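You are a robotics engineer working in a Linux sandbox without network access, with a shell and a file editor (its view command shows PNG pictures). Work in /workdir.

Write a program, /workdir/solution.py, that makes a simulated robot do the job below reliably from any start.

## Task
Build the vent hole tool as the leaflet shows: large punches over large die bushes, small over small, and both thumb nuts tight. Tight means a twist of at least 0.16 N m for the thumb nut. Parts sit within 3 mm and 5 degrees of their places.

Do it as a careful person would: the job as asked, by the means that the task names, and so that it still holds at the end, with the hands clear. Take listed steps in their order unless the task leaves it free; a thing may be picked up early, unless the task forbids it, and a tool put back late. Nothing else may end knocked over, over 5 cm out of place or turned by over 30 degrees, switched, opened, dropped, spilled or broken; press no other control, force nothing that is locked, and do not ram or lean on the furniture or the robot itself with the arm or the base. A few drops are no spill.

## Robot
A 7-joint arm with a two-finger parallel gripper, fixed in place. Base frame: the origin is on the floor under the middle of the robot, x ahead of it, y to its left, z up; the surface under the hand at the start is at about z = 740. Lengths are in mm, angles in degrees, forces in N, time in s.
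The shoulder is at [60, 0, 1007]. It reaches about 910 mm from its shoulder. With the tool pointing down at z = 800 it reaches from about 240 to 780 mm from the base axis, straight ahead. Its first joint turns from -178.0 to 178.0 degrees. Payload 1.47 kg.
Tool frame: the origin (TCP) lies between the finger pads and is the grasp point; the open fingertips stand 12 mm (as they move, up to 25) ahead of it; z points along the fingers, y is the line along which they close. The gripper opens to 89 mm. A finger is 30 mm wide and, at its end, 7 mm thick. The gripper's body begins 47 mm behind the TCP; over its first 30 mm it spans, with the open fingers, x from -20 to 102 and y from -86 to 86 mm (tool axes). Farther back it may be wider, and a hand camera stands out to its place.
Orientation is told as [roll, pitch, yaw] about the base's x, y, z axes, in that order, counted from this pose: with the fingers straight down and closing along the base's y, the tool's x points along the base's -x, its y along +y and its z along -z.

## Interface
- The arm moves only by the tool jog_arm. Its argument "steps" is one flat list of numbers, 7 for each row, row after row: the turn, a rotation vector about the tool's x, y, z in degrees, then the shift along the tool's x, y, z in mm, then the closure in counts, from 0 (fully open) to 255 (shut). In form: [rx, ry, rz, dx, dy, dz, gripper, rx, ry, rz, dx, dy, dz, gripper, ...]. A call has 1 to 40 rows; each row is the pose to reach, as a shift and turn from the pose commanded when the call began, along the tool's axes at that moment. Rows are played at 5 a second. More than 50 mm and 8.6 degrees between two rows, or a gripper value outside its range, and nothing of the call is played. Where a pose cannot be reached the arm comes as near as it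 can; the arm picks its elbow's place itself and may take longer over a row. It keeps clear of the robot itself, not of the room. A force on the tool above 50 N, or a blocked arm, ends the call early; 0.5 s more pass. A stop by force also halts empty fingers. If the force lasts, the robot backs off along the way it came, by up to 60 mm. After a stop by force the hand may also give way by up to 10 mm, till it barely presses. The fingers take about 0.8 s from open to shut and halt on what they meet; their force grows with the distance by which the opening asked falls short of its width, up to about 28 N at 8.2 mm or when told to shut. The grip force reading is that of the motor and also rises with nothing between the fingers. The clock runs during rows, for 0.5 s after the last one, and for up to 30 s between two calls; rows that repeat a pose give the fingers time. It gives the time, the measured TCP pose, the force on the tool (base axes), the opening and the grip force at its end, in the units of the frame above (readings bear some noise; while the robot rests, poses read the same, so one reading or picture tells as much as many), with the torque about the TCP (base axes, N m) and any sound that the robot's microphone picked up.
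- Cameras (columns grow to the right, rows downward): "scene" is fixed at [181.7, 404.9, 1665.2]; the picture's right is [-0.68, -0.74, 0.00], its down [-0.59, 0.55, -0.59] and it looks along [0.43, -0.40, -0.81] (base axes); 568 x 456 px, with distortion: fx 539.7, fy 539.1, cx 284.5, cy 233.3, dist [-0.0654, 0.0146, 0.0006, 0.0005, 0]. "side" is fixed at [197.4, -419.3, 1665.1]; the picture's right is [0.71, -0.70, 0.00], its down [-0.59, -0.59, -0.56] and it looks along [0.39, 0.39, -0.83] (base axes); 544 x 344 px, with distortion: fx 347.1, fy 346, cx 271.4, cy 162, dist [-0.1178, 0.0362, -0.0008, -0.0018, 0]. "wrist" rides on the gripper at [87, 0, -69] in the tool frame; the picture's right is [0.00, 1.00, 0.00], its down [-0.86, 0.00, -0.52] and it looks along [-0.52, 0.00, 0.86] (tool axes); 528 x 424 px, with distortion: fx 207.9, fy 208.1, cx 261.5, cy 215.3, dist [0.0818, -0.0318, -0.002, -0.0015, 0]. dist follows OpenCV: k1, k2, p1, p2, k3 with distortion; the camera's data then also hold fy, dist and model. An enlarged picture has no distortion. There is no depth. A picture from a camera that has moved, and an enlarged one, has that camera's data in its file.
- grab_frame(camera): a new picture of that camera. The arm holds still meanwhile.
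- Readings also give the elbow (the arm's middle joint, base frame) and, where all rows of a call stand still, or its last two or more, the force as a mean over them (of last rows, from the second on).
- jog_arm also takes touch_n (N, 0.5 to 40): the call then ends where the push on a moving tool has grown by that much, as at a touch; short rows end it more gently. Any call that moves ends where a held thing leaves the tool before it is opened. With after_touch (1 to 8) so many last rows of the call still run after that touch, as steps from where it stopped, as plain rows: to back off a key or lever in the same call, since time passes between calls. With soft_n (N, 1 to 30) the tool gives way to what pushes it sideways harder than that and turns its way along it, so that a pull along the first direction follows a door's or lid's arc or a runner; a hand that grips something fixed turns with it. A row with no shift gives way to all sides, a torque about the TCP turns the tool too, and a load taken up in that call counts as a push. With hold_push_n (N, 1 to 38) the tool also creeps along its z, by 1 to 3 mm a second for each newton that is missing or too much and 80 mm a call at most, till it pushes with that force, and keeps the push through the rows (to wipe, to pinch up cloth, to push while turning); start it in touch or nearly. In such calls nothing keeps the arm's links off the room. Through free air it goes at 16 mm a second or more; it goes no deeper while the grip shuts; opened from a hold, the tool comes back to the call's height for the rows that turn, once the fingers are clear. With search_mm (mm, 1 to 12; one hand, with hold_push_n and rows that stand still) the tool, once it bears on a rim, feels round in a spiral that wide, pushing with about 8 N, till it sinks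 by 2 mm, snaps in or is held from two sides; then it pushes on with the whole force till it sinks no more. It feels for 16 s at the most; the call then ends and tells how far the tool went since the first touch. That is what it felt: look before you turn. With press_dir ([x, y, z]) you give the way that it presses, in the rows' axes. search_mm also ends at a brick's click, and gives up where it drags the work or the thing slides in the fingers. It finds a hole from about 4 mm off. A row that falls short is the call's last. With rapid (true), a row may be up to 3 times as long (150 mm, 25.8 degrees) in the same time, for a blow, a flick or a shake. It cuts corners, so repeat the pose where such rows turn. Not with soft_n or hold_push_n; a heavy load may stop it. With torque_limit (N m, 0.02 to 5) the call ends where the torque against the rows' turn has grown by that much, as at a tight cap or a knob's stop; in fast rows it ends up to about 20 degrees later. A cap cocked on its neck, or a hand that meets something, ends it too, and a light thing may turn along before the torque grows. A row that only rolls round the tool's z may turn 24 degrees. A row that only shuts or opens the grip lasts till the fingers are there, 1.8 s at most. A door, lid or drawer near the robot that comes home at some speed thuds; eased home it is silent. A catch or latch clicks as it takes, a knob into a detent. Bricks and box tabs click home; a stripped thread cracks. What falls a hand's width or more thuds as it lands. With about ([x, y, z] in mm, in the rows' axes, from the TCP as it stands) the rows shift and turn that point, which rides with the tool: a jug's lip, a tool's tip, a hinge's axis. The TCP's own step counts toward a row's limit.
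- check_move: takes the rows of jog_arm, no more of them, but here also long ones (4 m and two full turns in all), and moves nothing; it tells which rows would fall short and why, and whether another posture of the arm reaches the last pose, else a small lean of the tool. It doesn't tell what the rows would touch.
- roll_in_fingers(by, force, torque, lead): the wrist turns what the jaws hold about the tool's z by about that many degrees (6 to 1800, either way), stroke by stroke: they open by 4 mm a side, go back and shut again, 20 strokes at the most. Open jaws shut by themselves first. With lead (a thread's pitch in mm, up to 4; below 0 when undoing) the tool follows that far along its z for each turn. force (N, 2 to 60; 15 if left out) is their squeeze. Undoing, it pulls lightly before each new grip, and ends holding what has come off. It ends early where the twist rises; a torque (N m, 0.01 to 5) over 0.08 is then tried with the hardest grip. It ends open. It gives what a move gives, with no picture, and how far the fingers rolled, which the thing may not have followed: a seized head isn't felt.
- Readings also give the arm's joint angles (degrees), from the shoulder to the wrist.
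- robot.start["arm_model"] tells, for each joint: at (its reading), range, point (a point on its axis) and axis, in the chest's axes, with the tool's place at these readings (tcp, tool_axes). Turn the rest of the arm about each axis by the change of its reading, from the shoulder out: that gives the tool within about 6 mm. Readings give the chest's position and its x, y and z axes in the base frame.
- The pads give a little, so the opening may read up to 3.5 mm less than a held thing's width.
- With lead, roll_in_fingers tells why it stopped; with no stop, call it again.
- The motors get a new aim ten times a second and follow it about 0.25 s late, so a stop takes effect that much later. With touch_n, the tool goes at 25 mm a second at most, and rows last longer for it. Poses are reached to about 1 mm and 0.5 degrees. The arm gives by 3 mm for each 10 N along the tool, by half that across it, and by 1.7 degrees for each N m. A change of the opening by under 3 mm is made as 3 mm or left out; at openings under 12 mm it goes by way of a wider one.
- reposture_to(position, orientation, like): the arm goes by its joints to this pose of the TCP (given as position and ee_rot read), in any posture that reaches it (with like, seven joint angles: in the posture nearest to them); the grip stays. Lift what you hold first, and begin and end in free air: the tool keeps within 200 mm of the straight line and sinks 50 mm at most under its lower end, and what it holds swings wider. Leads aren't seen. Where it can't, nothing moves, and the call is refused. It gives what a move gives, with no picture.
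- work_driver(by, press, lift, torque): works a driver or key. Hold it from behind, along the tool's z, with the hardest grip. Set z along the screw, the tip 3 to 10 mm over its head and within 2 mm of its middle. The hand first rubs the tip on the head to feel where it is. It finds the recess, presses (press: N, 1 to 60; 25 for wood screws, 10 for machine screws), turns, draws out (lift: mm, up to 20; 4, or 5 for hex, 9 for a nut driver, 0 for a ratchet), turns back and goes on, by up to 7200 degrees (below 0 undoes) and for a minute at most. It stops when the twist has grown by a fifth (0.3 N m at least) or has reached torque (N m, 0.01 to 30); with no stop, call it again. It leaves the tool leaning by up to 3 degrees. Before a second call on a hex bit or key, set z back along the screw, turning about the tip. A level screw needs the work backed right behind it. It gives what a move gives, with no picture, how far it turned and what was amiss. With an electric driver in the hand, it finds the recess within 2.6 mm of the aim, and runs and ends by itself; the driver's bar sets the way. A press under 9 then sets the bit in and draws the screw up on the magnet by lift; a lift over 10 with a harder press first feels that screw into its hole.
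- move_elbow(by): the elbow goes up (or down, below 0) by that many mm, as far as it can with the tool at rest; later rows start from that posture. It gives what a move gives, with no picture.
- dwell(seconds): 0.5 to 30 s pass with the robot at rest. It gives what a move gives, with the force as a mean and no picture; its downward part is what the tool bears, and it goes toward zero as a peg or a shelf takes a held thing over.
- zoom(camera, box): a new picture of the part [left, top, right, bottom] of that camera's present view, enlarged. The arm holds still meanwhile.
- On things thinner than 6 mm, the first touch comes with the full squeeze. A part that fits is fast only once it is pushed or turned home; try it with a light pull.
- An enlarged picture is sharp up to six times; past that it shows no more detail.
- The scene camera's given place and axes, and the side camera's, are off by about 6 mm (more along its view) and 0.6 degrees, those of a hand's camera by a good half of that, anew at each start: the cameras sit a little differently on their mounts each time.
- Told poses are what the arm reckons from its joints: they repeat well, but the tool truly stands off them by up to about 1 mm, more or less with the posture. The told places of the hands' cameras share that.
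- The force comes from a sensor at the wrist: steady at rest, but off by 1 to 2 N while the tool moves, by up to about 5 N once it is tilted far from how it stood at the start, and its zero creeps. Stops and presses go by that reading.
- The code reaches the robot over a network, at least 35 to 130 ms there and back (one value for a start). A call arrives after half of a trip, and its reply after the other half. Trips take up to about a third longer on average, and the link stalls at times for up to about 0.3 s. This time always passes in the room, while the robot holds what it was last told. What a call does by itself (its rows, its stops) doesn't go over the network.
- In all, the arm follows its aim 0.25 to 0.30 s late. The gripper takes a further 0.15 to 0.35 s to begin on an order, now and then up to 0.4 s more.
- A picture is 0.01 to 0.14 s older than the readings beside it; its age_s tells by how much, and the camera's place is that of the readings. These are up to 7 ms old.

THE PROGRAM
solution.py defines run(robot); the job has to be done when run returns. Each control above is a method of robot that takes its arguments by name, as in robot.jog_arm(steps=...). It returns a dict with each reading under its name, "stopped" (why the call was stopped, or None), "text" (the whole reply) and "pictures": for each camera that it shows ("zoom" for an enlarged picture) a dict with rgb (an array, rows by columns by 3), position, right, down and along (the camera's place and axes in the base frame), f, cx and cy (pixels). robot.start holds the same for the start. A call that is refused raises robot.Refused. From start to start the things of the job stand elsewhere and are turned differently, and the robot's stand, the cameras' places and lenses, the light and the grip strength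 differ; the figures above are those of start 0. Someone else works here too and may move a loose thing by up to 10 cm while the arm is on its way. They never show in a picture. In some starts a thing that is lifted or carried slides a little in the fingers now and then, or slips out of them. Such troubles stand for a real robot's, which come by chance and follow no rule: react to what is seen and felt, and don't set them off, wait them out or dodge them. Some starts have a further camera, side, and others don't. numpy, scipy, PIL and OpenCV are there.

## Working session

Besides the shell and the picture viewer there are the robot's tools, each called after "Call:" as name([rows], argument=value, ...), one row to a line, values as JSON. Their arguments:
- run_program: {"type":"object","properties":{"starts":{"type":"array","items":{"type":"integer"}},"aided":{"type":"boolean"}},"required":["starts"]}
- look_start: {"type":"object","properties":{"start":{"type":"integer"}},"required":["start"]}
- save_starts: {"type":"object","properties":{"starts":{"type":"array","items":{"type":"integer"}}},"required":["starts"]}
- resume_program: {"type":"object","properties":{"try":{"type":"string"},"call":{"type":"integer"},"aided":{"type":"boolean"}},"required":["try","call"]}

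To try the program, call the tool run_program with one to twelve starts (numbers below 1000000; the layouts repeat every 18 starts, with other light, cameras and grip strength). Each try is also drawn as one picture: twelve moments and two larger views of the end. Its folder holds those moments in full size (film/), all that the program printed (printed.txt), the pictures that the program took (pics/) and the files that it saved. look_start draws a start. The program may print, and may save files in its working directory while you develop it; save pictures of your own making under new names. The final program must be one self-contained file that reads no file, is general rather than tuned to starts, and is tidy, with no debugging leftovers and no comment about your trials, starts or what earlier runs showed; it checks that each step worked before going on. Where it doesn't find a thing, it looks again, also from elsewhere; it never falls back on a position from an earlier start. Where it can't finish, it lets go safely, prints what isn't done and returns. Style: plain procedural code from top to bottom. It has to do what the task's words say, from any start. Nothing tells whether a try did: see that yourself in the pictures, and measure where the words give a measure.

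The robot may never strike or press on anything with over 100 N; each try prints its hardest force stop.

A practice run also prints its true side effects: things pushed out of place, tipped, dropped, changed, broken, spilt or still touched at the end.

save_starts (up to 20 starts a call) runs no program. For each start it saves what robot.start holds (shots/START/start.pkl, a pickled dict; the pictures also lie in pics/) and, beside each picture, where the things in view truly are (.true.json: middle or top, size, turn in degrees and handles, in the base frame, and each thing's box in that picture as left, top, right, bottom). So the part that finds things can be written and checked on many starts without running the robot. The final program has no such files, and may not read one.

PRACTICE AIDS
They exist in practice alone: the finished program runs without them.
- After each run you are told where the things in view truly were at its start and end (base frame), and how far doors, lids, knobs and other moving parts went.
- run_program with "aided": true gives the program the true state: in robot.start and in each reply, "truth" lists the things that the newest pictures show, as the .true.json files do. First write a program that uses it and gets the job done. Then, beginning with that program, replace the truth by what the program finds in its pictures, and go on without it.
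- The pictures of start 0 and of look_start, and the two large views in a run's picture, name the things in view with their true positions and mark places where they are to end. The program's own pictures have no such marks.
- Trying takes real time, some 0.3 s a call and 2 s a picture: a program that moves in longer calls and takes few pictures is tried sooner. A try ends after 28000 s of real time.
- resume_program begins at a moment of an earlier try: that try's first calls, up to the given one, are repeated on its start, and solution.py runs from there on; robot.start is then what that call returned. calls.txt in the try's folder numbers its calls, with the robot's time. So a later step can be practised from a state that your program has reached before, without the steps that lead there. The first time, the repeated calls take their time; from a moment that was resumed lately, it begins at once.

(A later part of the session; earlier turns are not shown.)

```bash
cd /workdir && cat src/50_world.py src/60_hand.py
```

```text
# ---------------------------------------------------------------- learning the table

def survey(robot):
    """Pictures of the whole table from a row of places high above it, other ones each time."""
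    arm["tag"] = "survey"  #DBG
    shift = (0.0, 7.0, -7.0, 3.0, -11.0)[world["surveys"] % 5]
    world["surveys"] += 1
    angles = np.array([-40.0, -20.0, 0.0, 20.0, 40.0, 58.0]) + shift
    views = []
    for angle in angles if bearing(arm["aim"][0]) < 10 else angles[::-1]:
        travel(robot, polar(570.0 - 3.0 * abs(shift), angle, 1065.0), angle, 21.0)
        if arm["grip"] > 0:
            set_gap(robot, FULL_GAP)
        for reach, side in ((470.0, 0.0), (790.0, -120.0), (790.0, 120.0)):
            views.append(take_view(robot, polar(reach, angle, TABLE) + side * heading(angle + 90), 2.1))
    return views


def calibrate(robot, base, far_views):
    """Measures how the camera sits on the hand from several looks at the base, and with it the base's place.

    The survey's pictures, taken far apart, tell a turn of the camera from a turn of the base.
    """
    arm["tag"] = "calib"  #DBG
    middle = top_of(base) + 20 * UP
    out = bearing(middle)
    along = out + (base["yaw"] - out) % 180.0
    views = []
    for yaw, tilt, distance in ((along - 180, 0, None), (along - 180, 27, 300), (out, 31, 340), (out, 5, 260),
                                (along, 27, 300), (along, 0, None)):
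        p = pose_to_view(middle, yaw, tilt, distance) if distance else at_height(middle, 900.0)
        if reachable(p, yaw, tilt):
            travel(robot, p, yaw, tilt)
            views.append(take_view(robot, middle + (0 if distance else 25) * heading(yaw), 2.3 if distance else 1.9))
    refine(views, base, (14.0, 6.0, 2.5), calibrate=True)
    views += [view for view in far_views if any(views_of([view], top_of(base) + x * heading(along)) for x in (-50.0, 50.0))]
    refine(views, base, (6.0, 3.0, 1.5, 1.5, 0.8, 0.5), calibrate=True)
    dbg("base", brief(base), arm["mount"])  #DBG
    base["z"] = TABLE
    return base["support"] > 0.45


def view_from_above(robot, thing, tilt_wanted=25.0, turn_wanted=0.0):
    """An enlarged picture of a thing from a quarter of a metre away."""
    target, out = top_of(thing), bearing(spot(thing))
    solids = solids_near(target)
    ways = [(tilt, turn) for tilt in np.arange(9.0, 58.0, 8.0) for turn in np.arange(-90.0, 91.0, 22.5)]
    ways.sort(key=lambda way: abs(way[0] - tilt_wanted) + 0.1 * abs(way[1] - turn_wanted))
    for tilt, turn in ways:
        p = pose_to_view(target, out + turn, tilt, 250.0)
        if reachable(p, out + turn, tilt) and clearance(hand_points(89), p, tool_axes(out + turn, tilt), solids, 20.0) >= 20.0:
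            travel(robot, p, out + turn, tilt)
            break
    return take_view(robot, target, 2.0 if thing["kind"] not in ROUND else 4.5 if is_lying(thing) else 6.0)


def look_closely(robot, thing):
    """Looks at a loose part from above and fits its kind and place. False if it isn't there."""
    arm["tag"] = "look " + thing["kind"]  #DBG
    kind, view = thing["kind"], view_from_above(robot, thing, 31.0 if is_lying(thing) else 25.0)
    if is_stray(thing):
        views = [view] + [view_from_above(robot, thing, 9.0, turn) for turn in (-67.5, 67.5)]
        rivals = [refine_freely(views, refine_freely(views, thing, (6.0, 2.0)), (1.5, 0.8, 0.5))]
    elif is_lying(thing):
        rivals = find_lying([view], kind, region_about(spot(thing), 40.0, 0.5), world["fixed"], 3)
        rivals = [rival for rival in rivals if np.linalg.norm(spot(rival) - spot(thing)) < 20.0] or [dict(thing, support=0.0)]
    elif kind in OBLONG:
        rivals = [refine([view], dict(thing, yaw=thing["yaw"] + turn), (8.0, 3.0, 1.5, 0.8, 0.5)) for turn in (0.0, 180.0)]
    elif thing["pitch"] and kind != "thumb nut":
        rivals = [refine([view], dict(thing), (12.0, 1.5, 0.8, 0.5))]
    else:
        alike = [other for other in ROUND if ROUND[other]["colour"] == ROUND[kind]["colour"]]
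        rivals = [refine([view], dict(thing, kind=other, pitch=0.0), (12.0, 1.5, 0.8, 0.5)) for other in alike]
    best = max(rivals, key=lambda rival: rival["support"] + thing["kinds"].get(rival["kind"], 0.25))
    if best["kind"] == "thumb nut" and not best["pitch"] and not is_stray(best):
        collar = ring(0.0, ROUND["thumb nut"]["shank"], ROUND["thumb nut"]["h"])
        dbg(" collar %.2f" % support([view], lambda eye: collar, *pose_of(best)))  #DBG
        best["pitch"] = 180.0 * (support([view], lambda eye: collar, *pose_of(best)) > 0.25)
    dbg(" look", brief(thing), "->", [brief(t) for t in sorted(rivals, key=lambda t: (t is not best, -t["support"]))[:2]])  #DBG
    thing.update(best, kinds={best["kind"]: best["support"]})
    return thing["support"] > 0.45 and (not is_stray(thing) or has_room(thing, [other for other in all_things() if other is not thing]))


def is_seated(robot, seat, turns=(None, -45.0, 45.0)):
    """Looks at a seat from where the hand is and, if that leaves doubt, from farther off."""
    arm["tag"] = "seated " + seat["kind"]  #DBG
    for turn in turns:
        view = view_of_part(robot, seat["kind"], *pose_of(seat)) if turn is None else view_from_above(robot, seat, 9.0, turn)
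        seen = refine([view], dict(seat), (6.0, 1.0, 0.5))
        dbg(" seated", turn, spot(seen) - spot(seat), "s%.2f" % seen["support"])  #DBG
        if seen["support"] > 0.35 and np.linalg.norm(spot(seen) - spot(seat)) < 2.0:
            return True
    return False


def is_short(kind):
    return sum(thing["kind"] == kind for thing in all_things()) < (2 if kind in ROUND else 1)


def note_found(thing):
    """Notes a part among the loose ones, unless it has dropped right onto a seat of its own."""
    seats = [seat for seat in world["seats"] if seat["kind"] == thing["kind"] != "thumb nut" and seat not in world["built"]
             and not thing["pitch"] and np.linalg.norm(spot(seat) - spot(thing)) < 2.2]
    world["built" if seats else "loose"].append(seats[0] if seats else thing)


def seek_on_table(robot, kind, views, doubtful):
    """Looks closely at the likeliest places of a part that isn't plainly standing on the table, until it is found."""
    places = [dict(thing) for thing in doubtful if kind in thing["kinds"]] + find_lying(views, kind, whole_table(1.5), all_things(), 12)

    def promise(thing):
        in_vain = sum(np.linalg.norm(spot(thing) - place) < 10.0 for place in world["empty"])
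        far = min([np.linalg.norm((spot(thing) - place)[:2]) for place in world["falls"]] or [0.0])
        return thing["support"] + 0.1 * (not thing["pitch"]) - 0.15 * in_vain - 0.0004 * far

    dbg("seek", kind, [brief(t)[len(t["kind"]):] for t in sorted(places, key=promise)[::-1][:4]])  #DBG
    for thing in sorted(places, key=promise)[::-1][:5]:
        if is_short(kind) and distance_from(all_things(), spot(thing) + 2 * UP) > 3.0:
            if look_closely(robot, thing):
                note_found(thing)
            else:
                world["empty"].append(spot(thing))


def seek_near(robot, centre):
    """Looks from three sides at the things near a point, for missing parts that rest on or against them."""
    arm["tag"] = "near"  #DBG
    area = new_thing("base", *centre[:2])
    views = [view_from_above(robot, area, tilt, turn) for tilt, turn in ((33.0, 0.0), (9.0, -67.5), (9.0, 67.5))]
    for kind in filter(is_short, ROUND):
        for thing in find_anyhow(views, kind, centre, all_things())[:2]:
            if is_short(kind) and look_closely(robot, thing):
                note_found(thing)


def places_to_search():
    """Where a missing part may be: where one fell last, on the work, or on one of the other large things."""
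    places = world["falls"][-1:]
    for thing in all_things():
        if thing["kind"] in OBLONG and all(np.linalg.norm((spot(thing) - place)[:2]) > 30.0 for place in places):
            places.append(spot(thing))
    return places


def check_work(robot):
    """After a fall, sleeves may have been knocked off the work, and a bar may have dropped into place."""
    for seat in world["seats"]:
        covered = distance_from(world["built"], top_of(seat) + 3.0 * UP) < 0
        if "sleeve" in seat["kind"] and seat in world["built"] and not covered and not is_seated(robot, seat, (-45.0, 45.0)):
            world["built"].remove(seat)
        if seat["kind"] in OBLONG and is_short(seat["kind"]) and is_seated(robot, seat, (-45.0, 45.0)):
            world["built"].append(seat)


def take_stock(robot, views):
    """Finds the rack, the leaflet and all loose parts in the pictures of a survey, and looks for those that it misses."""
    world["fixed"], world["loose"] = [world["base"]], []
    for kind in ("rack", "punch guide", "striker bar"):
        thing = is_short(kind) and find_oblong(views, kind, whole_table(3.0), all_things())
        world["fixed" if kind == "rack" else "loose"] += [thing] if thing else []
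    world["leaflet"] = world["leaflet"] or find_leaflet(views, all_things())
    world["fixed"] += [world["leaflet"]] if world["leaflet"] else []
    standing = find_standing(views, all_things())
    world["loose"] += [thing for thing in standing if thing["support"] > 0.55]
    doubtful = [thing for thing in standing if thing["support"] <= 0.55]
    if world["falls"]:
        check_work(robot)
    for kind in filter(is_short, ROUND):
        seek_on_table(robot, kind, views, doubtful)
    for centre in places_to_search():
        if any(is_short(kind) for kind in ROUND):
            seek_near(robot, centre)
    world["loose"] += [thing for thing in doubtful if distance_from(all_things(), spot(thing) + 2 * UP) > 8.0]
    world["known"] = True
    dbg("stock", [brief(t) for t in world["fixed"] + world["loose"]])  #DBG


def learn_table(robot):
    """Finds the base, measures the camera's mount on it and takes stock. False if the base isn't found."""
    for _ in range(3):
        views = survey(robot)
        base = find_oblong(views, "base", whole_table(3.0))
        if base:
            world["fixed"] = [thing for thing in (base, find_leaflet(views, [base])) if thing]
            if calibrate(robot, base, views):
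                world["base"], world["hue"] = base, table_hue(views, base)
                take_stock(robot, views)
                return True
            arm["mount"] = np.zeros(6)
    return False


def brief(t): return "%s %.1f,%.1f,%.1f y%.1f%s s%.2f" % (t["kind"], t["x"], t["y"], t["z"], t["yaw"], " P%.0f" % t["pitch"] if t["pitch"] else "", t["support"])  #DBG


# ---------------------------------------------------------------- room for the hand

def box_points(low, high, spacing):
    lines = [np.linspace(a, b, int(np.ceil((b - a) / spacing)) + 1) for a, b in zip(low, high)]
    grid = np.array(np.meshgrid(*lines)).reshape(3, -1).T
    return grid[(grid == low).any(1) | (grid == high).any(1)]


@lru_cache(maxsize=None)
def hand_points(gap):
    """Points on the hand's surface, in the tool frame."""
    return np.vstack([box_points(low, high, 3.0 if high[2] > 0 else 7.0 if high[2] > -70 else 14.0)
                      for low, high in hand_boxes(gap)])


@lru_cache(maxsize=None)
def grip_points(span):
    """The hand shut on something so wide, and opened just clear of it."""
    return np.vstack([hand_points(span + SPARE), hand_points(span)])


def held_points():
    """Points on a box around the held part, in the tool frame."""
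    if arm["held"] is None:
        return np.zeros((0, 3))
    kind, origin, axes = arm["held"]
    half = solids_of(new_thing(kind, 0, 0))[0][2]
    return origin + (box_points(-half, half, 7.0) + half[2] * UP) @ axes.T


def all_things():
    return world["fixed"] + world["built"] + world["loose"]


def solids_near(p, but=None, within=300.0):
    solids = [solid for thing in all_things() if thing is not but for solid in solids_of(thing)]
    return [solid for solid in solids if distance_to(solid, p) < within]


def clearance(points, p, axes, solids, most=12.0):
    """The least distance of points that ride with the tool from the solids, counted up to most."""
    placed = p + points @ axes.T
    low, high, least = placed.min(0), placed.max(0), most
    for solid in solids:
        origin, turn, half, _ = solid
        extent = np.abs(turn) @ half + most
        if np.all(origin + extent > low) and np.all(origin - extent < high):
            near = placed[placed[:, 2] < origin[2] + extent[2]]
            near = near[np.all(np.abs(near - origin) < extent, axis=1)]
            if len(near):
                least = min(least, distance_to(solid, near).min())
    return least


def raised(pose, z):
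    """The pose lifted to z, and drawn in as far as the arm's reach needs."""
    p, yaw, tilt = pose
    p = at_height(p, max(z, p[2]))
    while stretch(p, tool_axes(yaw, tilt)) > 645.0 and radius(p) > 300.0:
        p = p - 3.0 * heading(bearing(p))
    return p, yaw, tilt


def travel(robot, p, yaw, tilt=0.0):
    """Goes to a pose, as high above the things as the hand and what it holds need."""
    start, goal = aimed_pose(), (p, yaw, tilt)
    points = np.vstack([hand_points(round(arm["reply"]["finger_gap"])), held_points()])
    solids = solids_near(p, within=2000.0)
    turn, ways = (wrap(start[1] - bearing(start[0])) + wrap(yaw - bearing(p))) / 2, []
    for z in (0.0, 830.0, 865.0, 905.0, 950.0, 1000.0, 1060.0):
        stops = [start] + [raised(start, z)] * int(start[0][2] < z - 3)
        if abs(bearing(p) - bearing(start[0])) > 60.0:
            angle = (bearing(p) + bearing(start[0])) / 2
            stops.append(raised((polar(500.0, angle, (start[0][2] + p[2]) / 2), angle + turn, (start[2] + tilt) / 2), z))
        stops += [raised(goal, z)] * int(p[2] < z - 3) + [goal]
        shortfall = 0.0
        for q, axes in (pose for a, b in zip(stops, stops[1:]) for pose in path(a, b, 12.0)):
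            wanted = min(12.0, 1.0 + 0.15 * min(np.linalg.norm((q - end[0])[:2]) + 2 * abs(wrap(yaw_and_tilt(axes)[0] - end[1]))
                                                for end in (start, goal)))
            shortfall = max(shortfall, wanted - clearance(points, q, axes, solids), stretch(q, axes) - 647.0,
                            200.0 - radius(q - 247.0 * axes[:, 2]))
        ways.append((shortfall, z, stops))
        if shortfall <= 0:
            break
    shortfall, z, stops = min(ways, key=lambda way: way[:2])
    if shortfall > 0: dbg("   travel short", shortfall, z, start, goal)  #DBG
    stop = play(robot, [pose for a, b in zip(stops, stops[1:]) for pose in path(a, b)])
    if not stop and not arm["exact"]:
        reposture(robot, p, yaw, tilt, arm["reply"]["joint angles"])
    return stop
```

```bash
cd /workdir && cat src/70_pick.py
```

```text
# ---------------------------------------------------------------- picking up and setting down

def pose_with_tips_at(point, yaw, tilt, slide, gap):
    """The tool pose that puts the fingertips' edge, slide mm from its middle, at a point."""
    return point - tool_axes(yaw, tilt) @ [slide, 0.0, tip_ahead(gap)], yaw, tilt


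def lowest_edge(tilt, slide):
    """The least height of that place on the edge, with the fingers' lower corners clear of the table."""
    return 1.7 + (PAD_HALF + np.sign(tilt) * slide) * abs(np.sin(np.radians(tilt)))


def standing_grasps(thing):
    """Ways to take a thing: (cost, fit for assembly, the edge's place, yaw, tilt, slide)."""
    kind, foot, out = thing["kind"], spot(thing), bearing(spot(thing))
    height, grip = height_of(thing), heights_of(kind)[2]
    for turn in np.arange(-157.5, 158.0, 7.5):
        for slide in (0.0,) if kind == "thumb nut" else (0.0, -3.0, 3.0, -6.0, 6.0):
            yield 0.4 * abs(slide) + 0.006 * abs(turn), True, foot + grip * UP, out + turn, 0.0, slide
        for tilt in (0.0, 12.0, 24.0, 34.0, 42.0, 50.0) if abs(turn) < 100 else (0.0,):
            for slide in (-13.0, -9.0, -5.0, 0.0, 5.0, 9.0):
                for overlap in {min(most, height - lowest_edge(tilt, slide)) for most in (14.0, 9.0, 5.0)}:
                    off_middle = abs(slide + 0.5 * overlap * np.sin(np.radians(tilt)))
                    if overlap > 4.2 and off_middle < 12.0:
                        yield (6.0 + 0.06 * tilt + 0.15 * off_middle + 0.4 * max(10.0 - overlap, 0) + 0.006 * abs(turn), False,
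                               foot + (height - overlap) * UP, out + turn, tilt, slide)


def bar_grasps(thing):
    foot, grip = spot(thing), heights_of(thing["kind"])[2]
    for yaw in (thing["yaw"], thing["yaw"] + 180.0):
        for shift in (0.0, -6.0, 6.0):
            yield 0.2 * abs(shift), True, foot + grip * UP + shift * heading(yaw), yaw, 0.0, 0.0
        for tilt in (0.0, 10.0, 20.0, 30.0, 40.0, 48.0, -10.0, -20.0):
            slide = -np.sign(tilt) * min(0.6 * abs(tilt), 13.0)
            for shift in (0.0, -8.0, 8.0, -16.0, 16.0):
                yield (6.0 + 0.1 * abs(tilt) + 0.3 * abs(shift), False,
                       foot + lowest_edge(tilt, slide) * UP + shift * heading(yaw), yaw, tilt, slide)


def righting_grasps(thing):
    """With the fingers leaning so far that the wrist can stand a lying part up, or lay an upturned one on its side."""
    kind, middle = thing["kind"], spot(thing)
    r, h, neck = ROUND[kind]["r"], ROUND[kind]["h"], neck_of(kind)
    if not is_lying(thing):
        for turn in np.arange(-157.5, 158.0, 7.5):
            yield 0.006 * abs(turn), False, middle + 1.7 * UP, bearing(middle) + turn, 55.0, -PAD_HALF
        return
    for top in (thing["yaw"],) if neck else (thing["yaw"], thing["yaw"] + 180.0):
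        for tilt, yaw in ((55.0, top + 180.0), (-34.0, top)):
            corner = h / 2 - (10.0 if neck else 8.0) + (r - 1.7) / np.tan(np.radians(abs(tilt)))
            yield 1.0 * (tilt < 0), False, middle + corner * heading(top) + 1.7 * UP, yaw, tilt, -np.sign(tilt) * PAD_HALF


def shifting_grasps(thing):
    """Any hold on the widest piece of a part that isn't upright, best across it, to move it to a better place."""
    kind = thing["kind"]
    head = middle_of(thing) + neck_of(kind) / 2 * pose_of(thing)[1][:, 2]
    for turn in np.arange(0.0, 360.0, 22.5):
        yaw = thing["yaw"] + turn
        spare = span_of(thing, yaw) - min(width_of(kind), ROUND[kind]["h"] if turn % 180.0 == 90.0 else np.inf)
        centre = head if spare < 3.0 and turn % 180.0 != 90.0 else middle_of(thing)
        for tilt, slide in ((0, 0), (0, -8), (0, 8), (0, -13), (0, 13), (15, -10), (-15, 10), (30, -14), (45, -15)):
            for z in {max(centre[2] - deep, TABLE + lowest_edge(tilt, slide)) for deep in (9.0, 6.0, 3.0, 1.0)}:
                yield (6.0 + 0.05 * abs(tilt) + 0.1 * abs(slide) + 0.3 * spare + 0.3 * max(z - centre[2] + 7.0, 0.0),
                       False, at_height(centre, z), yaw, tilt, slide)


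def grasps_of(thing):
    if not thing["pitch"]:
        return bar_grasps(thing) if thing["kind"] in OBLONG else standing_grasps(thing)
    return [*shifting_grasps(thing), *(() if is_stray(thing) else righting_grasps(thing))]


def span_of(thing, yaw):
    """How wide a thing is between fingers that come with this yaw."""
    along = abs(pose_of(thing)[1][:, 2] @ heading(yaw + 90.0))
    return round(ROUND.get(thing["kind"], {"h": 0.0})["h"] * along + width_of(thing["kind"]) * np.sqrt(max(1.0 - along ** 2, 0.0)))


def hover_height(thing, pose):
    p, yaw, tilt = pose
    lowest = (p + hand_points(span_of(thing, yaw)) @ tool_axes(yaw, tilt).T)[:, 2].min()
    return max(top_of(thing)[2] + 12.0 - lowest, 20.0)


def in_sight(thing, pose):
    """Whether the camera sees a part from above this grasp."""
    p, yaw, tilt = pose
    eye = p + hover_height(thing, pose) * UP + tool_axes(yaw, tilt) @ MOUNT_AT
    line = np.linspace(eye, top_of(thing), 40)[:-4]
    return thing["kind"] in OBLONG or distance_from([other for other in all_things() if other is not thing], line).min() > 5.0


def plan_grasp(thing):
    """The best grasp that the arm reaches and the neighbours leave room for: (pose, fit for assembly), or None."""
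    solids = solids_near(spot(thing), thing)
    best, best_score = None, -np.inf
    for cost, final, point, yaw, tilt, slide in sorted(grasps_of(thing), key=lambda option: option[0]):
        if 6.0 - cost <= best_score:
            break
        pose = pose_with_tips_at(point, yaw, tilt, slide, span_of(thing, yaw))
        if reachable(*pose) and reachable(pose[0] + 40 * UP, yaw, tilt):
            room = clearance(grip_points(span_of(thing, yaw)), pose[0], tool_axes(yaw, tilt), solids, 6.0)
            if room > 1.5 and room - cost > best_score:
                score = room - cost - 2.5 * (not in_sight(thing, pose))
                if score > best_score:
                    best, best_score = (pose, final and not is_stray(thing)), score
                    arm["why"] = "room %.1f cost %.1f turn %.0f tilt %.0f slide %.0f z %.1f %s" % (room, cost, wrap(yaw - bearing(pose[0])), tilt, slide, point[2] - TABLE, final)  #DBG
    return best


def holding():
    return arm["held"] is not None and not arm["lost"] and arm["reply"]["finger_gap"] > 4.0


def held_pose():
    """Origin and axes of the held part in the base frame."""
    p, axes = told_pose()
    return p + axes @ arm["held"][1], axes @ arm["held"][2]


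def held_end_on():
    return abs(arm["held"][2][1, 2]) > 0.7


def held_span():
    return ROUND[arm["held"][0]]["h"] if held_end_on() else width_of(arm["held"][0])


def view_of_part(robot, kind, origin, axes):
    """An enlarged picture of a part that lies in or just under the hand."""
    if kind in ROUND:
        return take_view(robot, origin + ROUND[kind]["h"] / 2 * axes[:, 2], 4.0)
    return take_view(robot, origin + 55.0 * heading(aimed_pose()[1]), 1.7)


def fit_held(view, reaches, free):
    """The held part's place in the fingers as a picture shows it, how well that is borne out and how far it moved.

    The pads let it shift along the table (0), sink (1) or pitch (2); free names which of these to allow.
    """
    kind, origin, axes = arm["held"]
    p, tool = view["tool"]
    level = tool.T @ heading(yaw_and_tilt(tool)[0])
    pivot = np.array([0.0, 0.0, 20.0])

    def in_hand(values):
        along, up, pitch = np.eye(3)[free].T @ values
        turn = cv2.Rodrigues(np.radians([0.0, pitch, 0.0]))[0]
        return pivot + turn @ (origin - pivot) + along * level + up * tool[2], turn @ axes

    def place(values):
        moved, turned = in_hand(values)
        return p + tool @ moved, tool @ turned

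    values = fit_edges([view], outline_of(kind), place, np.zeros(len(free)), reaches)
    return (kind, *in_hand(values)), support([view], outline_of(kind), *place(values)), values


def note_grip(thing):
    """The place in the fingers of a part that they have just shut on, and so centred."""
    at, axes = told_pose()
    kind, (origin, turned) = thing["kind"], pose_of(thing)
    half = solids_of(thing)[0][2][2]
    middle, (along, _, axis) = axes.T @ (origin + half * turned[:, 2] - at) * [1.0, 0.0, 1.0], turned.T @ axes
    if kind in OBLONG:
        along, axis = along * [1.0, 0.0, 1.0], axis * [1.0, 0.0, 1.0]
    elif abs(axis[1]) > 0.7:
        along, axis = np.array([1.0, 0.0, 0.0]), axis * [0.0, 1.0, 0.0]
    else:
        axis = axis * [1.0, 0.0, 1.0] * (1.0 if neck_of(kind) or axis[2] < 0 else -1.0)
        along = np.cross([0.0, 1.0, 0.0], axis)
    lean = np.column_stack([along, np.cross(axis, along), axis])
    lean /= np.linalg.norm(lean, axis=0)
    arm["held"], arm["lost"] = (kind, middle - half * lean[:, 2], lean), False


def note_fall():
    """A part has left the fingers or isn't on its seat, so the table and the work have to be looked over."""
    dbg(" FALL", told_pose()[0])  #DBG
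    world["falls"].append(told_pose()[0])
    arm["held"], world["known"] = None, False


def take_hold(robot, thing, pose):
    """Shuts the fingers on a part. False if it isn't where it was."""
    p, yaw, tilt = pose
    kind, span, above = thing["kind"], span_of(thing, yaw), hover_height(thing, pose)
    set_gap(robot, span + SPARE)
    if travel(robot, p + above * UP, yaw, tilt):
        return False
    dbg(" grasp", arm["why"])  #DBG
    if in_sight(thing, pose) and not thing["pitch"]:
        arm["tag"] = "hover " + kind  #DBG
        seen = refine([view_of_part(robot, kind, *pose_of(thing))], dict(thing), (6.0, 1.0, 0.5))
        offset = spot(seen) - spot(thing)
        dbg(" hover", offset, "yaw %.1f s%.2f" % (seen["yaw"] - thing["yaw"], seen["support"]))  #DBG
        if seen["support"] < 0.28 or np.linalg.norm(offset) > 3.0:
            return False
        thing.update(x=thing["x"] + 0.6 * offset[0], y=thing["y"] + 0.6 * offset[1])
        p = p + 0.6 * offset
    if move(robot, p + 5.0 * UP, yaw, tilt, 4.5, touch_n=4.0) or lower_to(robot, p[2], 2.5, touch_n=4.0):
        dbg(" touched on the way down", told_pose()[0] - p, arm["reply"]["ft_force"])  #DBG
        if told_pose()[0][2] > p[2] + 2.0:
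            rise_by(robot, above)
            return False
    note_grip(thing)
    set_gap(robot, 0.0 if held_end_on() else ROUND.get(kind, {}).get("grip", 0.0))
    least = span if span == width_of(kind) else min(width_of(kind), ROUND[kind]["h"])
    if not least - 3.0 < arm["reply"]["finger_gap"] + 1.2 < span + 3.0:
        dbg(" missed, gap", arm["reply"]["finger_gap"])  #DBG
        let_go(robot, above)
        return False
    note_grip(thing)
    dbg(" taken gap %.1f force %.1f" % (arm["reply"]["finger_gap"], arm["reply"]["gripper_force"]), "err", told_pose()[0] - p)  #DBG
    if not thing["pitch"]:
        arm["tag"] = "taken " + kind  #DBG
        held, borne_out, values = fit_held(view_of_part(robot, kind, *held_pose()), (1.5, 0.8, 0.4), [0])
        dbg("   in hand", values, "s%.2f" % borne_out)  #DBG
        if borne_out > 0.3:
            arm["held"] = held
    world["loose"] = [other for other in world["loose"] if other is not thing]
    return True


def let_go(robot, rise):
    set_gap(robot, max(held_span(), arm["reply"]["finger_gap"]) + SPARE)
    hold_still(robot, 1)
    arm["held"] = None
    rise_by(robot, rise, 12.0)


def has_slid(robot):
    """Looks at the held part and, if it has slid in the fingers, notes where to."""
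    kind = arm["held"][0]
    arm["tag"] = "held " + kind  #DBG
    view = view_of_part(robot, kind, *held_pose())
    sunk = fit_held(view, (8.0, 2.0, 1.0, 0.5), [1])
    pitched = fit_held(view, (8.0, 2.0, 1.0, 0.5, 0.4), [1, 2])
    now, borne_out, values = pitched if pitched[1] > sunk[1] + 0.1 else sunk
    dbg(" held", sunk[2], "s%.2f" % sunk[1], pitched[2], "s%.2f gap %.1f force %.1f" % (pitched[1], arm["reply"]["finger_gap"], arm["reply"]["gripper_force"]))  #DBG
    if kind == "buffer ring" and 0.0 <= borne_out < 0.15:
        arm["lost"] = True
    if borne_out > 0.3 and np.abs(values).max() > 1.0:
        dbg(" SLID", values)  #DBG
        arm["held"] = now
        return True
    return False


def standing_tilt():
    """The tilt of the hand at which the held part is upright."""
    axes = arm["held"][2]
    return np.degrees(np.arctan2(axes[0, 2], -axes[2, 2]))


def pose_to_stand(foot, yaw):
    """The tool pose in which the held part stands upright with its foot at a point."""
    return foot - tool_axes(yaw, standing_tilt()) @ arm["held"][1], yaw, standing_tilt()


def pose_to_put(place, yaw):
    """The tool pose that stands the held part at a place or, if the wrist can't tilt so far, lays it there.

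    Also gives the thing as it will then rest.
    """
    kind, origin, axes = arm["held"]
    tilt = standing_tilt()
    if held_end_on():
        thing, tilt = new_thing(kind, *place[:2], yaw - 90.0 * axes[1, 2], lying_pitch(kind)), 0.0
    elif -39.0 < tilt < 63.0:
        thing = new_thing(kind, *place[:2], yaw + 180.0 * (axes[0, 0] < 0))
    else:
        pitch = lying_pitch(kind) if -39.0 < tilt - np.sign(tilt) * lying_pitch(kind) < 63.0 else 180.0
        thing, tilt = new_thing(kind, *place[:2], yaw + 180.0 * (tilt < 0), pitch), tilt - np.sign(tilt) * pitch
    p = pose_of(thing)[0] - tool_axes(yaw, tilt) @ origin
    lowest = (p + hand_points(held_span()) @ tool_axes(yaw, tilt).T)[:, 2].min()
    return (p + max(TABLE - lowest, 0.0) * UP, yaw, tilt), thing


def free_place():
    """A clear piece of table from which the held part is easily taken again: (place, yaw of the hand)."""
    kind = arm["held"][0]
    seen = cv2.convexHull(np.float32(world["on_table"]))
    places = np.array([polar(r, angle, TABLE) for r in np.arange(330.0, 661.0, 15.0) for angle in np.arange(-60.0, 70.0, 2.0)])
    places = places[[cv2.pointPolygonTest(seen, (float(x), float(y)), True) > -20.0 for x, y, _ in places]]
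    length = np.linspace(-95.0, 95.0, 9) if kind in OBLONG else np.zeros(1)
    options = []
    for turn in (0.0, 30.0, -30.0, 60.0, -60.0, 90.0, -90.0, 135.0, -135.0):
        yaws = np.array([bearing(place) + turn for place in places])
        line = places[:, None] + length[:, None] * np.array([heading(yaw) for yaw in yaws])[:, None]
        room = distance_from(all_things(), line + 3 * UP).min(1) - width_of(kind) / 2
        score = np.minimum(room, 45.0) - 0.03 * np.linalg.norm(places - arm["aim"][0], axis=1) - 0.02 * abs(turn)
        options += zip(score, places, yaws)
    options.sort(key=lambda option: -option[0])
    points = np.vstack([hand_points(held_span() + SPARE), held_points()])
    for wanted, count in ((8.0, 600), (2.0, len(options))):
        for _, place, yaw in options[:count]:
            (p, _, tilt), thing = pose_to_put(place, yaw)
            if reachable(p, yaw, tilt) and clearance(points, p, tool_axes(yaw, tilt), solids_near(p)) > wanted:
                grasp = plan_grasp(thing)
                if wanted < 8.0 or grasp and (abs(grasp[0][2] - 10.0) > 40.0 if thing["pitch"] else grasp[1]):
                    return place, yaw
    return options[0][1:]


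def set_down(robot):
    """Puts the held part on the table, lets go and notes it among the loose things."""
    place, yaw = free_place()
    for _ in range(3):
        (p, yaw, tilt), thing = pose_to_put(place, yaw)
        if travel(robot, p + 25.0 * UP, yaw, tilt) or not holding() or not has_slid(robot):
            break
    if holding():
        lower_to(robot, p[2] + 8.0, 6.0, touch_n=4.0) or lower_to(robot, p[2] - 8.0, 1.5, touch_n=3.0)
    if holding():
        dbg(" set down", brief(thing), told_pose()[0] - p, "tilt %.0f" % tilt)  #DBG
        world["loose"].append(dict(thing, support=1.0))
        let_go(robot, 35.0)
    else:
        let_go(robot, 35.0)
        note_fall()


def drag_closer(robot, bar):
    """Hooks the open fingertips behind a bar that lies too far off to be gripped, and draws it in."""
    gap = 55.0
    out = bar["yaw"] + 90.0 + 180.0 * (heading(bar["yaw"] + 90.0) @ heading(bearing(spot(bar))) < 0)
    hand, solids = hand_points(gap), solids_near(spot(bar), bar, 400.0)
    half = solids_of(bar)[0][2]
    body = box_points(-half, half, 7.0) + half[2] * UP
    options = []
    for tilt in (20.0, 28.0, 36.0, 44.0, 52.0):
        behind = half[1] + 8.0 * np.tan(np.radians(tilt))
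        for shift in (0.0, -15.0, 15.0, -30.0, 30.0, -45.0, 45.0, -60.0, 60.0):
            corner = spot(bar) + (behind + 5.0) * heading(out) + shift * heading(bar["yaw"]) + 2.5 * UP
            p = pose_with_tips_at(corner, out, tilt, -PAD_HALF, gap)[0]
            for veer in (0.0, -15.0, 15.0) if reachable(p, out, tilt) and reachable(p + 30 * UP, out, tilt) else ():
                way, far = -heading(out + veer), 0.0
                while (radius(spot(bar) + far * way) > 685.0 and far < (200.0 if abs(shift) < 35.0 else 80.0)
                       and clearance(hand, p + far * way, tool_axes(out, tilt), solids) > 3.0
                       and clearance(body, spot(bar) + (far + 5.0) * way, yawed(bar["yaw"]), solids) > 5.0):
                    far += 5.0
                gain = radius(spot(bar)) - radius(spot(bar) + far * way)
                options.append((gain - 0.2 * tilt - 0.5 * abs(shift) - abs(veer), far, tilt, p, way))
    _, far, tilt, p, way = max(options, key=lambda option: option[0], default=(0, 0, 0, 0, 0))
    dbg(" drag", far, tilt, way)  #DBG
    if far < 15.0 or set_gap(robot, gap) or travel(robot, p + 30.0 * UP, out, tilt):
        return False
    if not lower_to(robot, p[2], 3.0, touch_n=4.0):
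        move(robot, p + (far + 5.0) * way, out, tilt, 5.0, touch_n=15.0)
        moved = spot(bar) + max((told_pose()[0] - p) @ way - 5.0, 0.0) * way
        bar.update(x=moved[0], y=moved[1])
        move(robot, aimed_pose()[0] - 3.0 * way, out, tilt)
    rise_by(robot, 30.0)
    return True
```

```bash
cd /workdir && cat src/80_build.py dev/wrap.py dev/inject.py build.py dev/lg.sh dev/lv.py
```

```text
# ---------------------------------------------------------------- building

def job_steps():
    """The parts in the leaflet's order, each at its place on the base."""
    base = world["base"]
    posts = (-POST, POST)
    parts = ([(size + " die bush", x) for x, size in SEATS] + [("brass spacer", x) for x in posts] + [("punch guide", 0.0)]
             + [(size + " spring sleeve", x) for x, size in SEATS] + [(size + " punch", x) for x, size in SEATS]
             + [("striker bar", 0.0)] + [("buffer ring", x) for x in posts] + [("thumb nut", x) for x in posts])
    return [new_thing(kind, *(spot(base) + x * heading(base["yaw"]))[:2], base["yaw"], z=TABLE + heights_of(kind)[0])
            for kind, x in parts]


def plan_fitting(seat):
    """How to turn the hand for this seat, and how far above it the hand has to stop: (yaw, height), or None."""
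    kind, _, axes = arm["held"]
    if kind == "punch guide":
        yaws = [seat["yaw"] + (0.0 if axes[0, 0] > 0 else 180.0)]
    else:
        yaws = seat["yaw"] + np.arange(0.0, 360.0, 7.5 if kind in ROUND else 180.0)
    points, solids = grip_points(width_of(kind)), solids_near(spot(seat))
    for height in np.arange(0.0, 20.0, 2.0) if kind == "brass spacer" else (0.0, 1.5):
        options = []
        for yaw in yaws:
            p, _, tilt = pose_to_stand(spot(seat) + height * UP, yaw)
            if reachable(p, yaw, tilt) and abs(tilt) < 10.0:
                tool = tool_axes(yaw, tilt)
                room = clearance(points, p, tool, solids, 5.0)
                beside = clearance(points, p + 4.0 * UP, tool, solids, 8.0)
                if room > (2.0 if kind == "brass spacer" else 0.3):
                    sight = np.linspace(p + tool @ MOUNT_AT, p + tool @ [20.0, 0.0, 5.0], 20) + 20.0 * UP
                    hidden = max(14.0 - distance_from([world["base"]], sight).min(), 0.0) if heights_of(kind)[1] < POST_TIP else 0.0
                    options.append((room + beside - hidden - 0.01 * abs(wrap(yaw - bearing(p))), yaw))
        if options:
            return max(options)[1], height
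    return None


def work_in(robot, seat, goal):
    """Lowers the held part until its foot is at the goal's height; where it catches, it is tried a little aside."""
    kind = seat["kind"]
    entry = TABLE + heights_of(kind)[1]
    tolerance = 1.0 if "sleeve" in kind else 2.0
    beyond = 0.0 if kind == "brass spacer" else 3.0
    middle, yaw, tilt = aimed_pose()
    asides = [None, None] + [size * heading(yaw + angle) for size, angles in ((1.0, (0, 180, 90, 270)), (1.8, (45, 225, 135, 315)))
                             for angle in angles]
    for attempt, aside in enumerate(asides):
        if aside is not None:
            inside = held_pose()[0][2] < entry - 3.0
            rise_by(robot, 2.5)
            move(robot, at_height(middle, arm["aim"][0][2]) + aside * (0.6 if inside else 1.0), yaw, tilt)
        left = held_pose()[0][2] - goal
        lower_to(robot, arm["aim"][0][2] - left - beyond, 3.5 if entry == TABLE + POST_TIP and left > 20.0 else 1.5,
                 touch_n=(6.0 if attempt == 0 else 9.0) + 4.0 * (kind in OBLONG))
        dbg("  down", attempt, held_pose()[0] - at_height(spot(seat), goal), arm["reply"]["ft_force"])  #DBG
        if not holding() or held_pose()[0][2] - goal < tolerance:
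            return holding()
    return False


def line_up(robot, seat):
    """Brings the held part to just over where it enters. Returns the height that its foot can reach, or None."""
    entry = at_height(spot(seat), TABLE + heights_of(seat["kind"])[1])
    for _ in range(3):
        plan = plan_fitting(seat)
        if plan is None: dbg("  no fitting plan", standing_tilt())  #DBG
        if plan is None or travel(robot, *pose_to_stand(entry + 12.0 * UP, plan[0])) or not holding():
            return None
        if not has_slid(robot) and holding():
            lower_to(robot, arm["aim"][0][2] - 9.0, 3.0, touch_n=5.0)
            dbg("  lined up", held_pose()[0] - entry, "yaw %.0f" % wrap(plan[0] - seat["yaw"]), plan[1], "j3 %.0f" % arm["reply"]["joint angles"][2])  #DBG
            return seat["z"] + plan[1] + THREAD_TRAVEL * (seat["kind"] == "thumb nut")
    return None


def tighten(robot):
    """Runs the nut between the fingers down its thread until the twist, tried twice, is enough."""
    stops = 0
    for _ in range(7):
        reply = take_reply(robot.roll_in_fingers(by=1800, force=15, torque=TIGHT, lead=PITCH))
        dbg("  roll", reply.get("fingers rolled"), reply.get("strokes"), reply["stopped"], reply["position"], reply["ft_force"], reply["text"][-60:].replace("\n", " | "))  #DBG
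        stops = stops + 1 if "torque asked for" in (reply["stopped"] or "") else 0
        if stops == 2:
            return True
    return False


def leave_on(robot, seat):
    """Tightens the held part if it is a nut, lets go and checks that it is on its seat."""
    tight = seat["kind"] != "thumb nut" or tighten(robot)
    let_go(robot, max(TABLE + heights_of(seat["kind"])[1] + 12.0 - seat["z"], 25.0))
    if is_seated(robot, seat) and tight:
        world["built"].append(seat)
    else:
        note_fall()


def bring_to(robot, seat):
    """Brings the held part onto its seat. False if it is lost or doesn't go in."""
    for _ in range(2):
        goal = line_up(robot, seat)
        if goal is None:
            return False
        if work_in(robot, seat, goal):
            return True
        rise_by(robot, max(TABLE + heights_of(seat["kind"])[1] + 12.0 - held_pose()[0][2], 25.0), 6.0)
        if not holding():
            return False
    return False


def is_on_post(thing, seat):
    """Whether this is a nut that sits on its thread already and only needs turning."""
    return (thing["kind"] == seat["kind"] == "thumb nut" and not thing["pitch"]
            and np.linalg.norm((spot(thing) - spot(seat))[:2]) < 2.5)


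def handle(robot, thing, pose, seat=None):
    """Takes a part to a seat or, without one, to a free place where it can be taken anew."""
    if not take_hold(robot, thing, pose):
        world["known"] = False
    elif seat and is_on_post(thing, seat):
        leave_on(robot, seat)
    else:
        rise_by(robot, max(TABLE + POST_TIP + 12.0 - thing["z"], 20.0) if is_stray(thing) else 30.0, 12.0)
        if seat and holding() and bring_to(robot, seat):
            leave_on(robot, seat)
        elif holding():
            set_down(robot)
        else:
            note_fall()


def make_room(robot, thing):
    """Moves a part that can't be gripped where it is, or else its nearest neighbour."""
    if thing["kind"] in OBLONG and radius(spot(thing)) > 700.0 and drag_closer(robot, thing):
        return
    for other in sorted(world["loose"], key=lambda other: distance_from([thing], spot(other)))[:4]:
        grasp = other is not thing and look_closely(robot, other) and plan_grasp(other)
        if grasp:
            return handle(robot, other, grasp[0])
    world["known"] = False


def candidates(kind):
    """The loose things that may be of a kind, the likeliest first."""
    likely = [thing for thing in world["loose"] if thing["kinds"].get(kind, 0.0) > max(thing["kinds"].values()) - 0.15]
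    return sorted(likely, key=lambda thing: (thing["kind"] != kind, 0.2 * bool(thing["pitch"]) - thing["support"]))


def try_step(robot, seat):
    """One try at a step. Whatever has fallen onto the work is dealt with first."""
    kind, blocked = seat["kind"], None
    for thing in list(filter(is_stray, world["loose"])) or candidates(kind):
        sure = thing["support"] > 0.55
        if not look_closely(robot, thing):
            world["loose"] = [other for other in world["loose"] if other is not thing]
            if sure:
                break
        elif thing["kind"] == kind or is_stray(thing):
            grasp = plan_grasp(thing)
            if grasp:
                return handle(robot, thing, grasp[0], seat if grasp[1] or is_on_post(thing, seat) else None)
            dbg(" no grasp")  #DBG
            blocked = thing
    if blocked:
        make_room(robot, blocked)
    else:
        world["known"] = False


def build(robot):
    """Works through the seats in the leaflet's order, and returns those that are left empty."""
    tries = [0] * len(world["seats"])
    while len(world["built"]) < len(world["seats"]):
        step = next(k for k, seat in enumerate(world["seats"]) if seat not in world["built"])
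        seat = world["seats"][step]
        tries[step] += 1
        if tries[step] > 16:
            break
        dbg("STEP", step, seat["kind"], "try", tries[step], "call", robot.count)  #DBG
        pickle.dump((arm, world), open("state%04d.pkl" % robot.count, "wb"))  #DBG
        if abs(arm["reply"]["joint angles"][2]) > 75.0:
            angle = bearing(arm["aim"][0])
            travel(robot, polar(500.0, angle, 1065.0), angle, 21.0)
            stand_upright(robot, angle)
            dbg(" upright", arm["reply"]["joint angles"])  #DBG
        if world["known"] and candidates(seat["kind"]):
            try_step(robot, seat)
        else:
            take_stock(robot, survey(robot))
    return [seat for seat in world["seats"] if seat not in world["built"]]


def run(robot):
    arm.update(lens=robot.start["pictures"]["wrist"], grip=0.0, held=None, lost=False, mount=np.zeros(6))
    world.update(fixed=[], built=[], loose=[], seats=[], falls=[], empty=[], leaflet=None, surveys=0, known=False)
    take_reply(robot.start)
    stand_upright(robot, -40.0)
    if learn_table(robot):
        world["seats"] = job_steps()
        world["on_table"] = [spot(thing)[:2] for thing in all_things() if thing["support"] > 0.55]
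        undone = [seat["kind"] for seat in build(robot)]
    else:
        undone = ["everything, as the base was not found"]
    if undone:
        print("Not done:", ", ".join(undone))
    travel(robot, *raised(aimed_pose(), 1000.0))
RESUME = None
class Counted:
    def __init__(self, robot, count=0):
        self.robot, self.count, self.start, self.Refused = robot, count, robot.start, robot.Refused
    def __getattr__(self, name):
        def call(**k):
            self.count += 1
            return getattr(self.robot, name)(**k)
        return call
_run = run
def run(robot):
    robot = Counted(robot)
    try:
        if RESUME:
            a, w = pickle.load(open(RESUME, "rb")); arm.update(a); world.update(w); take_reply(robot.start)
            if "resumed" in globals(): resumed(robot)
            else: print("undone", build(robot))
        else:
            _run(robot)
    except Exception:
        dbg(traceback.format_exc()); print("EXC", traceback.format_exc()[-300:])
    for l in LOG: l["rgb"] = cv2.imencode(".png", l["rgb"])[1]
    pickle.dump(LOG, open("log.pkl", "wb"))
    print("built", len(world["built"]), "surveys", world["surveys"], "t", arm["reply"]["time"])
# drops injected into the natural flow
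INJ = dict(left=4, p=0.2, kinds=None, rng=None)
_play = play
def play(robot, poses, **options):
    if INJ["rng"] is None: INJ["rng"] = np.random.default_rng(int(robot.start["pictures"]["wrist"]["rgb"].sum()) % 100000 + 1)
    rng = INJ["rng"]
    import inspect
    callers = [f.function for f in inspect.stack()[1:4]]
    if (arm["held"] and not arm["lost"] and callers[0] == "travel" and "line_up" in callers and INJ["left"] and 4 < len(poses) < 37
            and (INJ["kinds"] is None or arm["held"][0] in INJ["kinds"]) and rng.random() < INJ["p"]):
        INJ["left"] -= 1
        at_hover = rng.random() < 0.25
        poses = poses + [poses[-1]] * 3
        cut = len(poses) - 2 if at_hover else int(rng.integers(0, len(poses) - 4))
        p0, axes0 = arm["aim"]; flat = []
        for i, (p, axes) in enumerate(poses[:cut + 3]):
            flat += [*Rotation.from_matrix(axes0.T @ axes).as_rotvec(degrees=True), *(axes0.T @ (p - p0)), arm["grip"] if i < cut else counts(held_span() + 10)]
        take_reply(robot.jog_arm(steps=[float(v) for v in flat]))
        hold_still(robot, 1)
        arm["lost"] = True
        dbg("INJECT", arm["held"][0], "hover" if at_hover else "%d/%d" % (cut, len(poses)), told_pose()[0])
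        return "the held thing left the tool"
    return _play(robot, poses, **options)
import sys,glob
# usage: build.py [--final] [experiment.py]
final='--final' in sys.argv
extra=[a for a in sys.argv[1:] if not a.startswith('--')]
txt=''.join(open(f).read() for f in sorted(glob.glob('/workdir/src/*.py')))
if final: txt=''.join(l for l in txt.splitlines(True) if '#DBG' not in l)
open('/workdir/dev/sol.py','w').write(txt)
for e in extra: txt+='\n\n'+open(e).read()
compile(txt,'solution.py','exec')
open('/workdir/solution.py','w').write(txt)
#!/bin/bash
# lg.sh run from to [filter-out]
sed 's/stopped in row [0-9]*: the force on the tool changed by as much as was asked; the commanded pose now lies on the row.s line, as far along as the tool got/TOUCH/; s/np.float64//g; s/out of reach, approached as far as the arm can//' /workdir/runs/$1/dbg.txt | awk -v a=${2:-0} -v b=${3:-99999} '{ if ($1+0>0) t=$1+0; if (t>=a && t<=b) print }' | grep -v "${4:-oblong\|leaflet \[\|steer\|stock}" | cut -c1-${W:-210}
import sys,pickle,numpy as np,cv2
from show import sheet
def load(run):
    L=pickle.load(open(f'/workdir/runs/{run}/log.pkl','rb'))
    for l in L:
        if l['rgb'].ndim<3: l['rgb']=cv2.imdecode(l['rgb'],1)
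    return L
def bright(im,g=0.7): return (255*(im/255)**g).astype(np.uint8)
def at(L,t): return min(L,key=lambda l:abs(l['time']-t))
if __name__=='__main__':
    # lv.py run:t1,t2 run:t ... [cols] [scale]
    ims=[];lab=[];o=[]
    for a in sys.argv[1:]:
        if ':' not in a: o.append(float(a)); continue
        r,ts=a.split(':');L=load(r)
        for t in ts.split(','):
            l=at(L,float(t));ims.append(bright(l['rgb']));lab.append('%s %.0f %s'%(r[4:],l['time'],l['tag']))
    sheet(ims,'/workdir/pics/a.png',int(o[0]) if o else 4,o[1] if len(o)>1 else 0.75,lab)
```

```bash
cd /workdir && python3 build.py dev/wrap.py dev/inject.py
```

```text
(no output)
```

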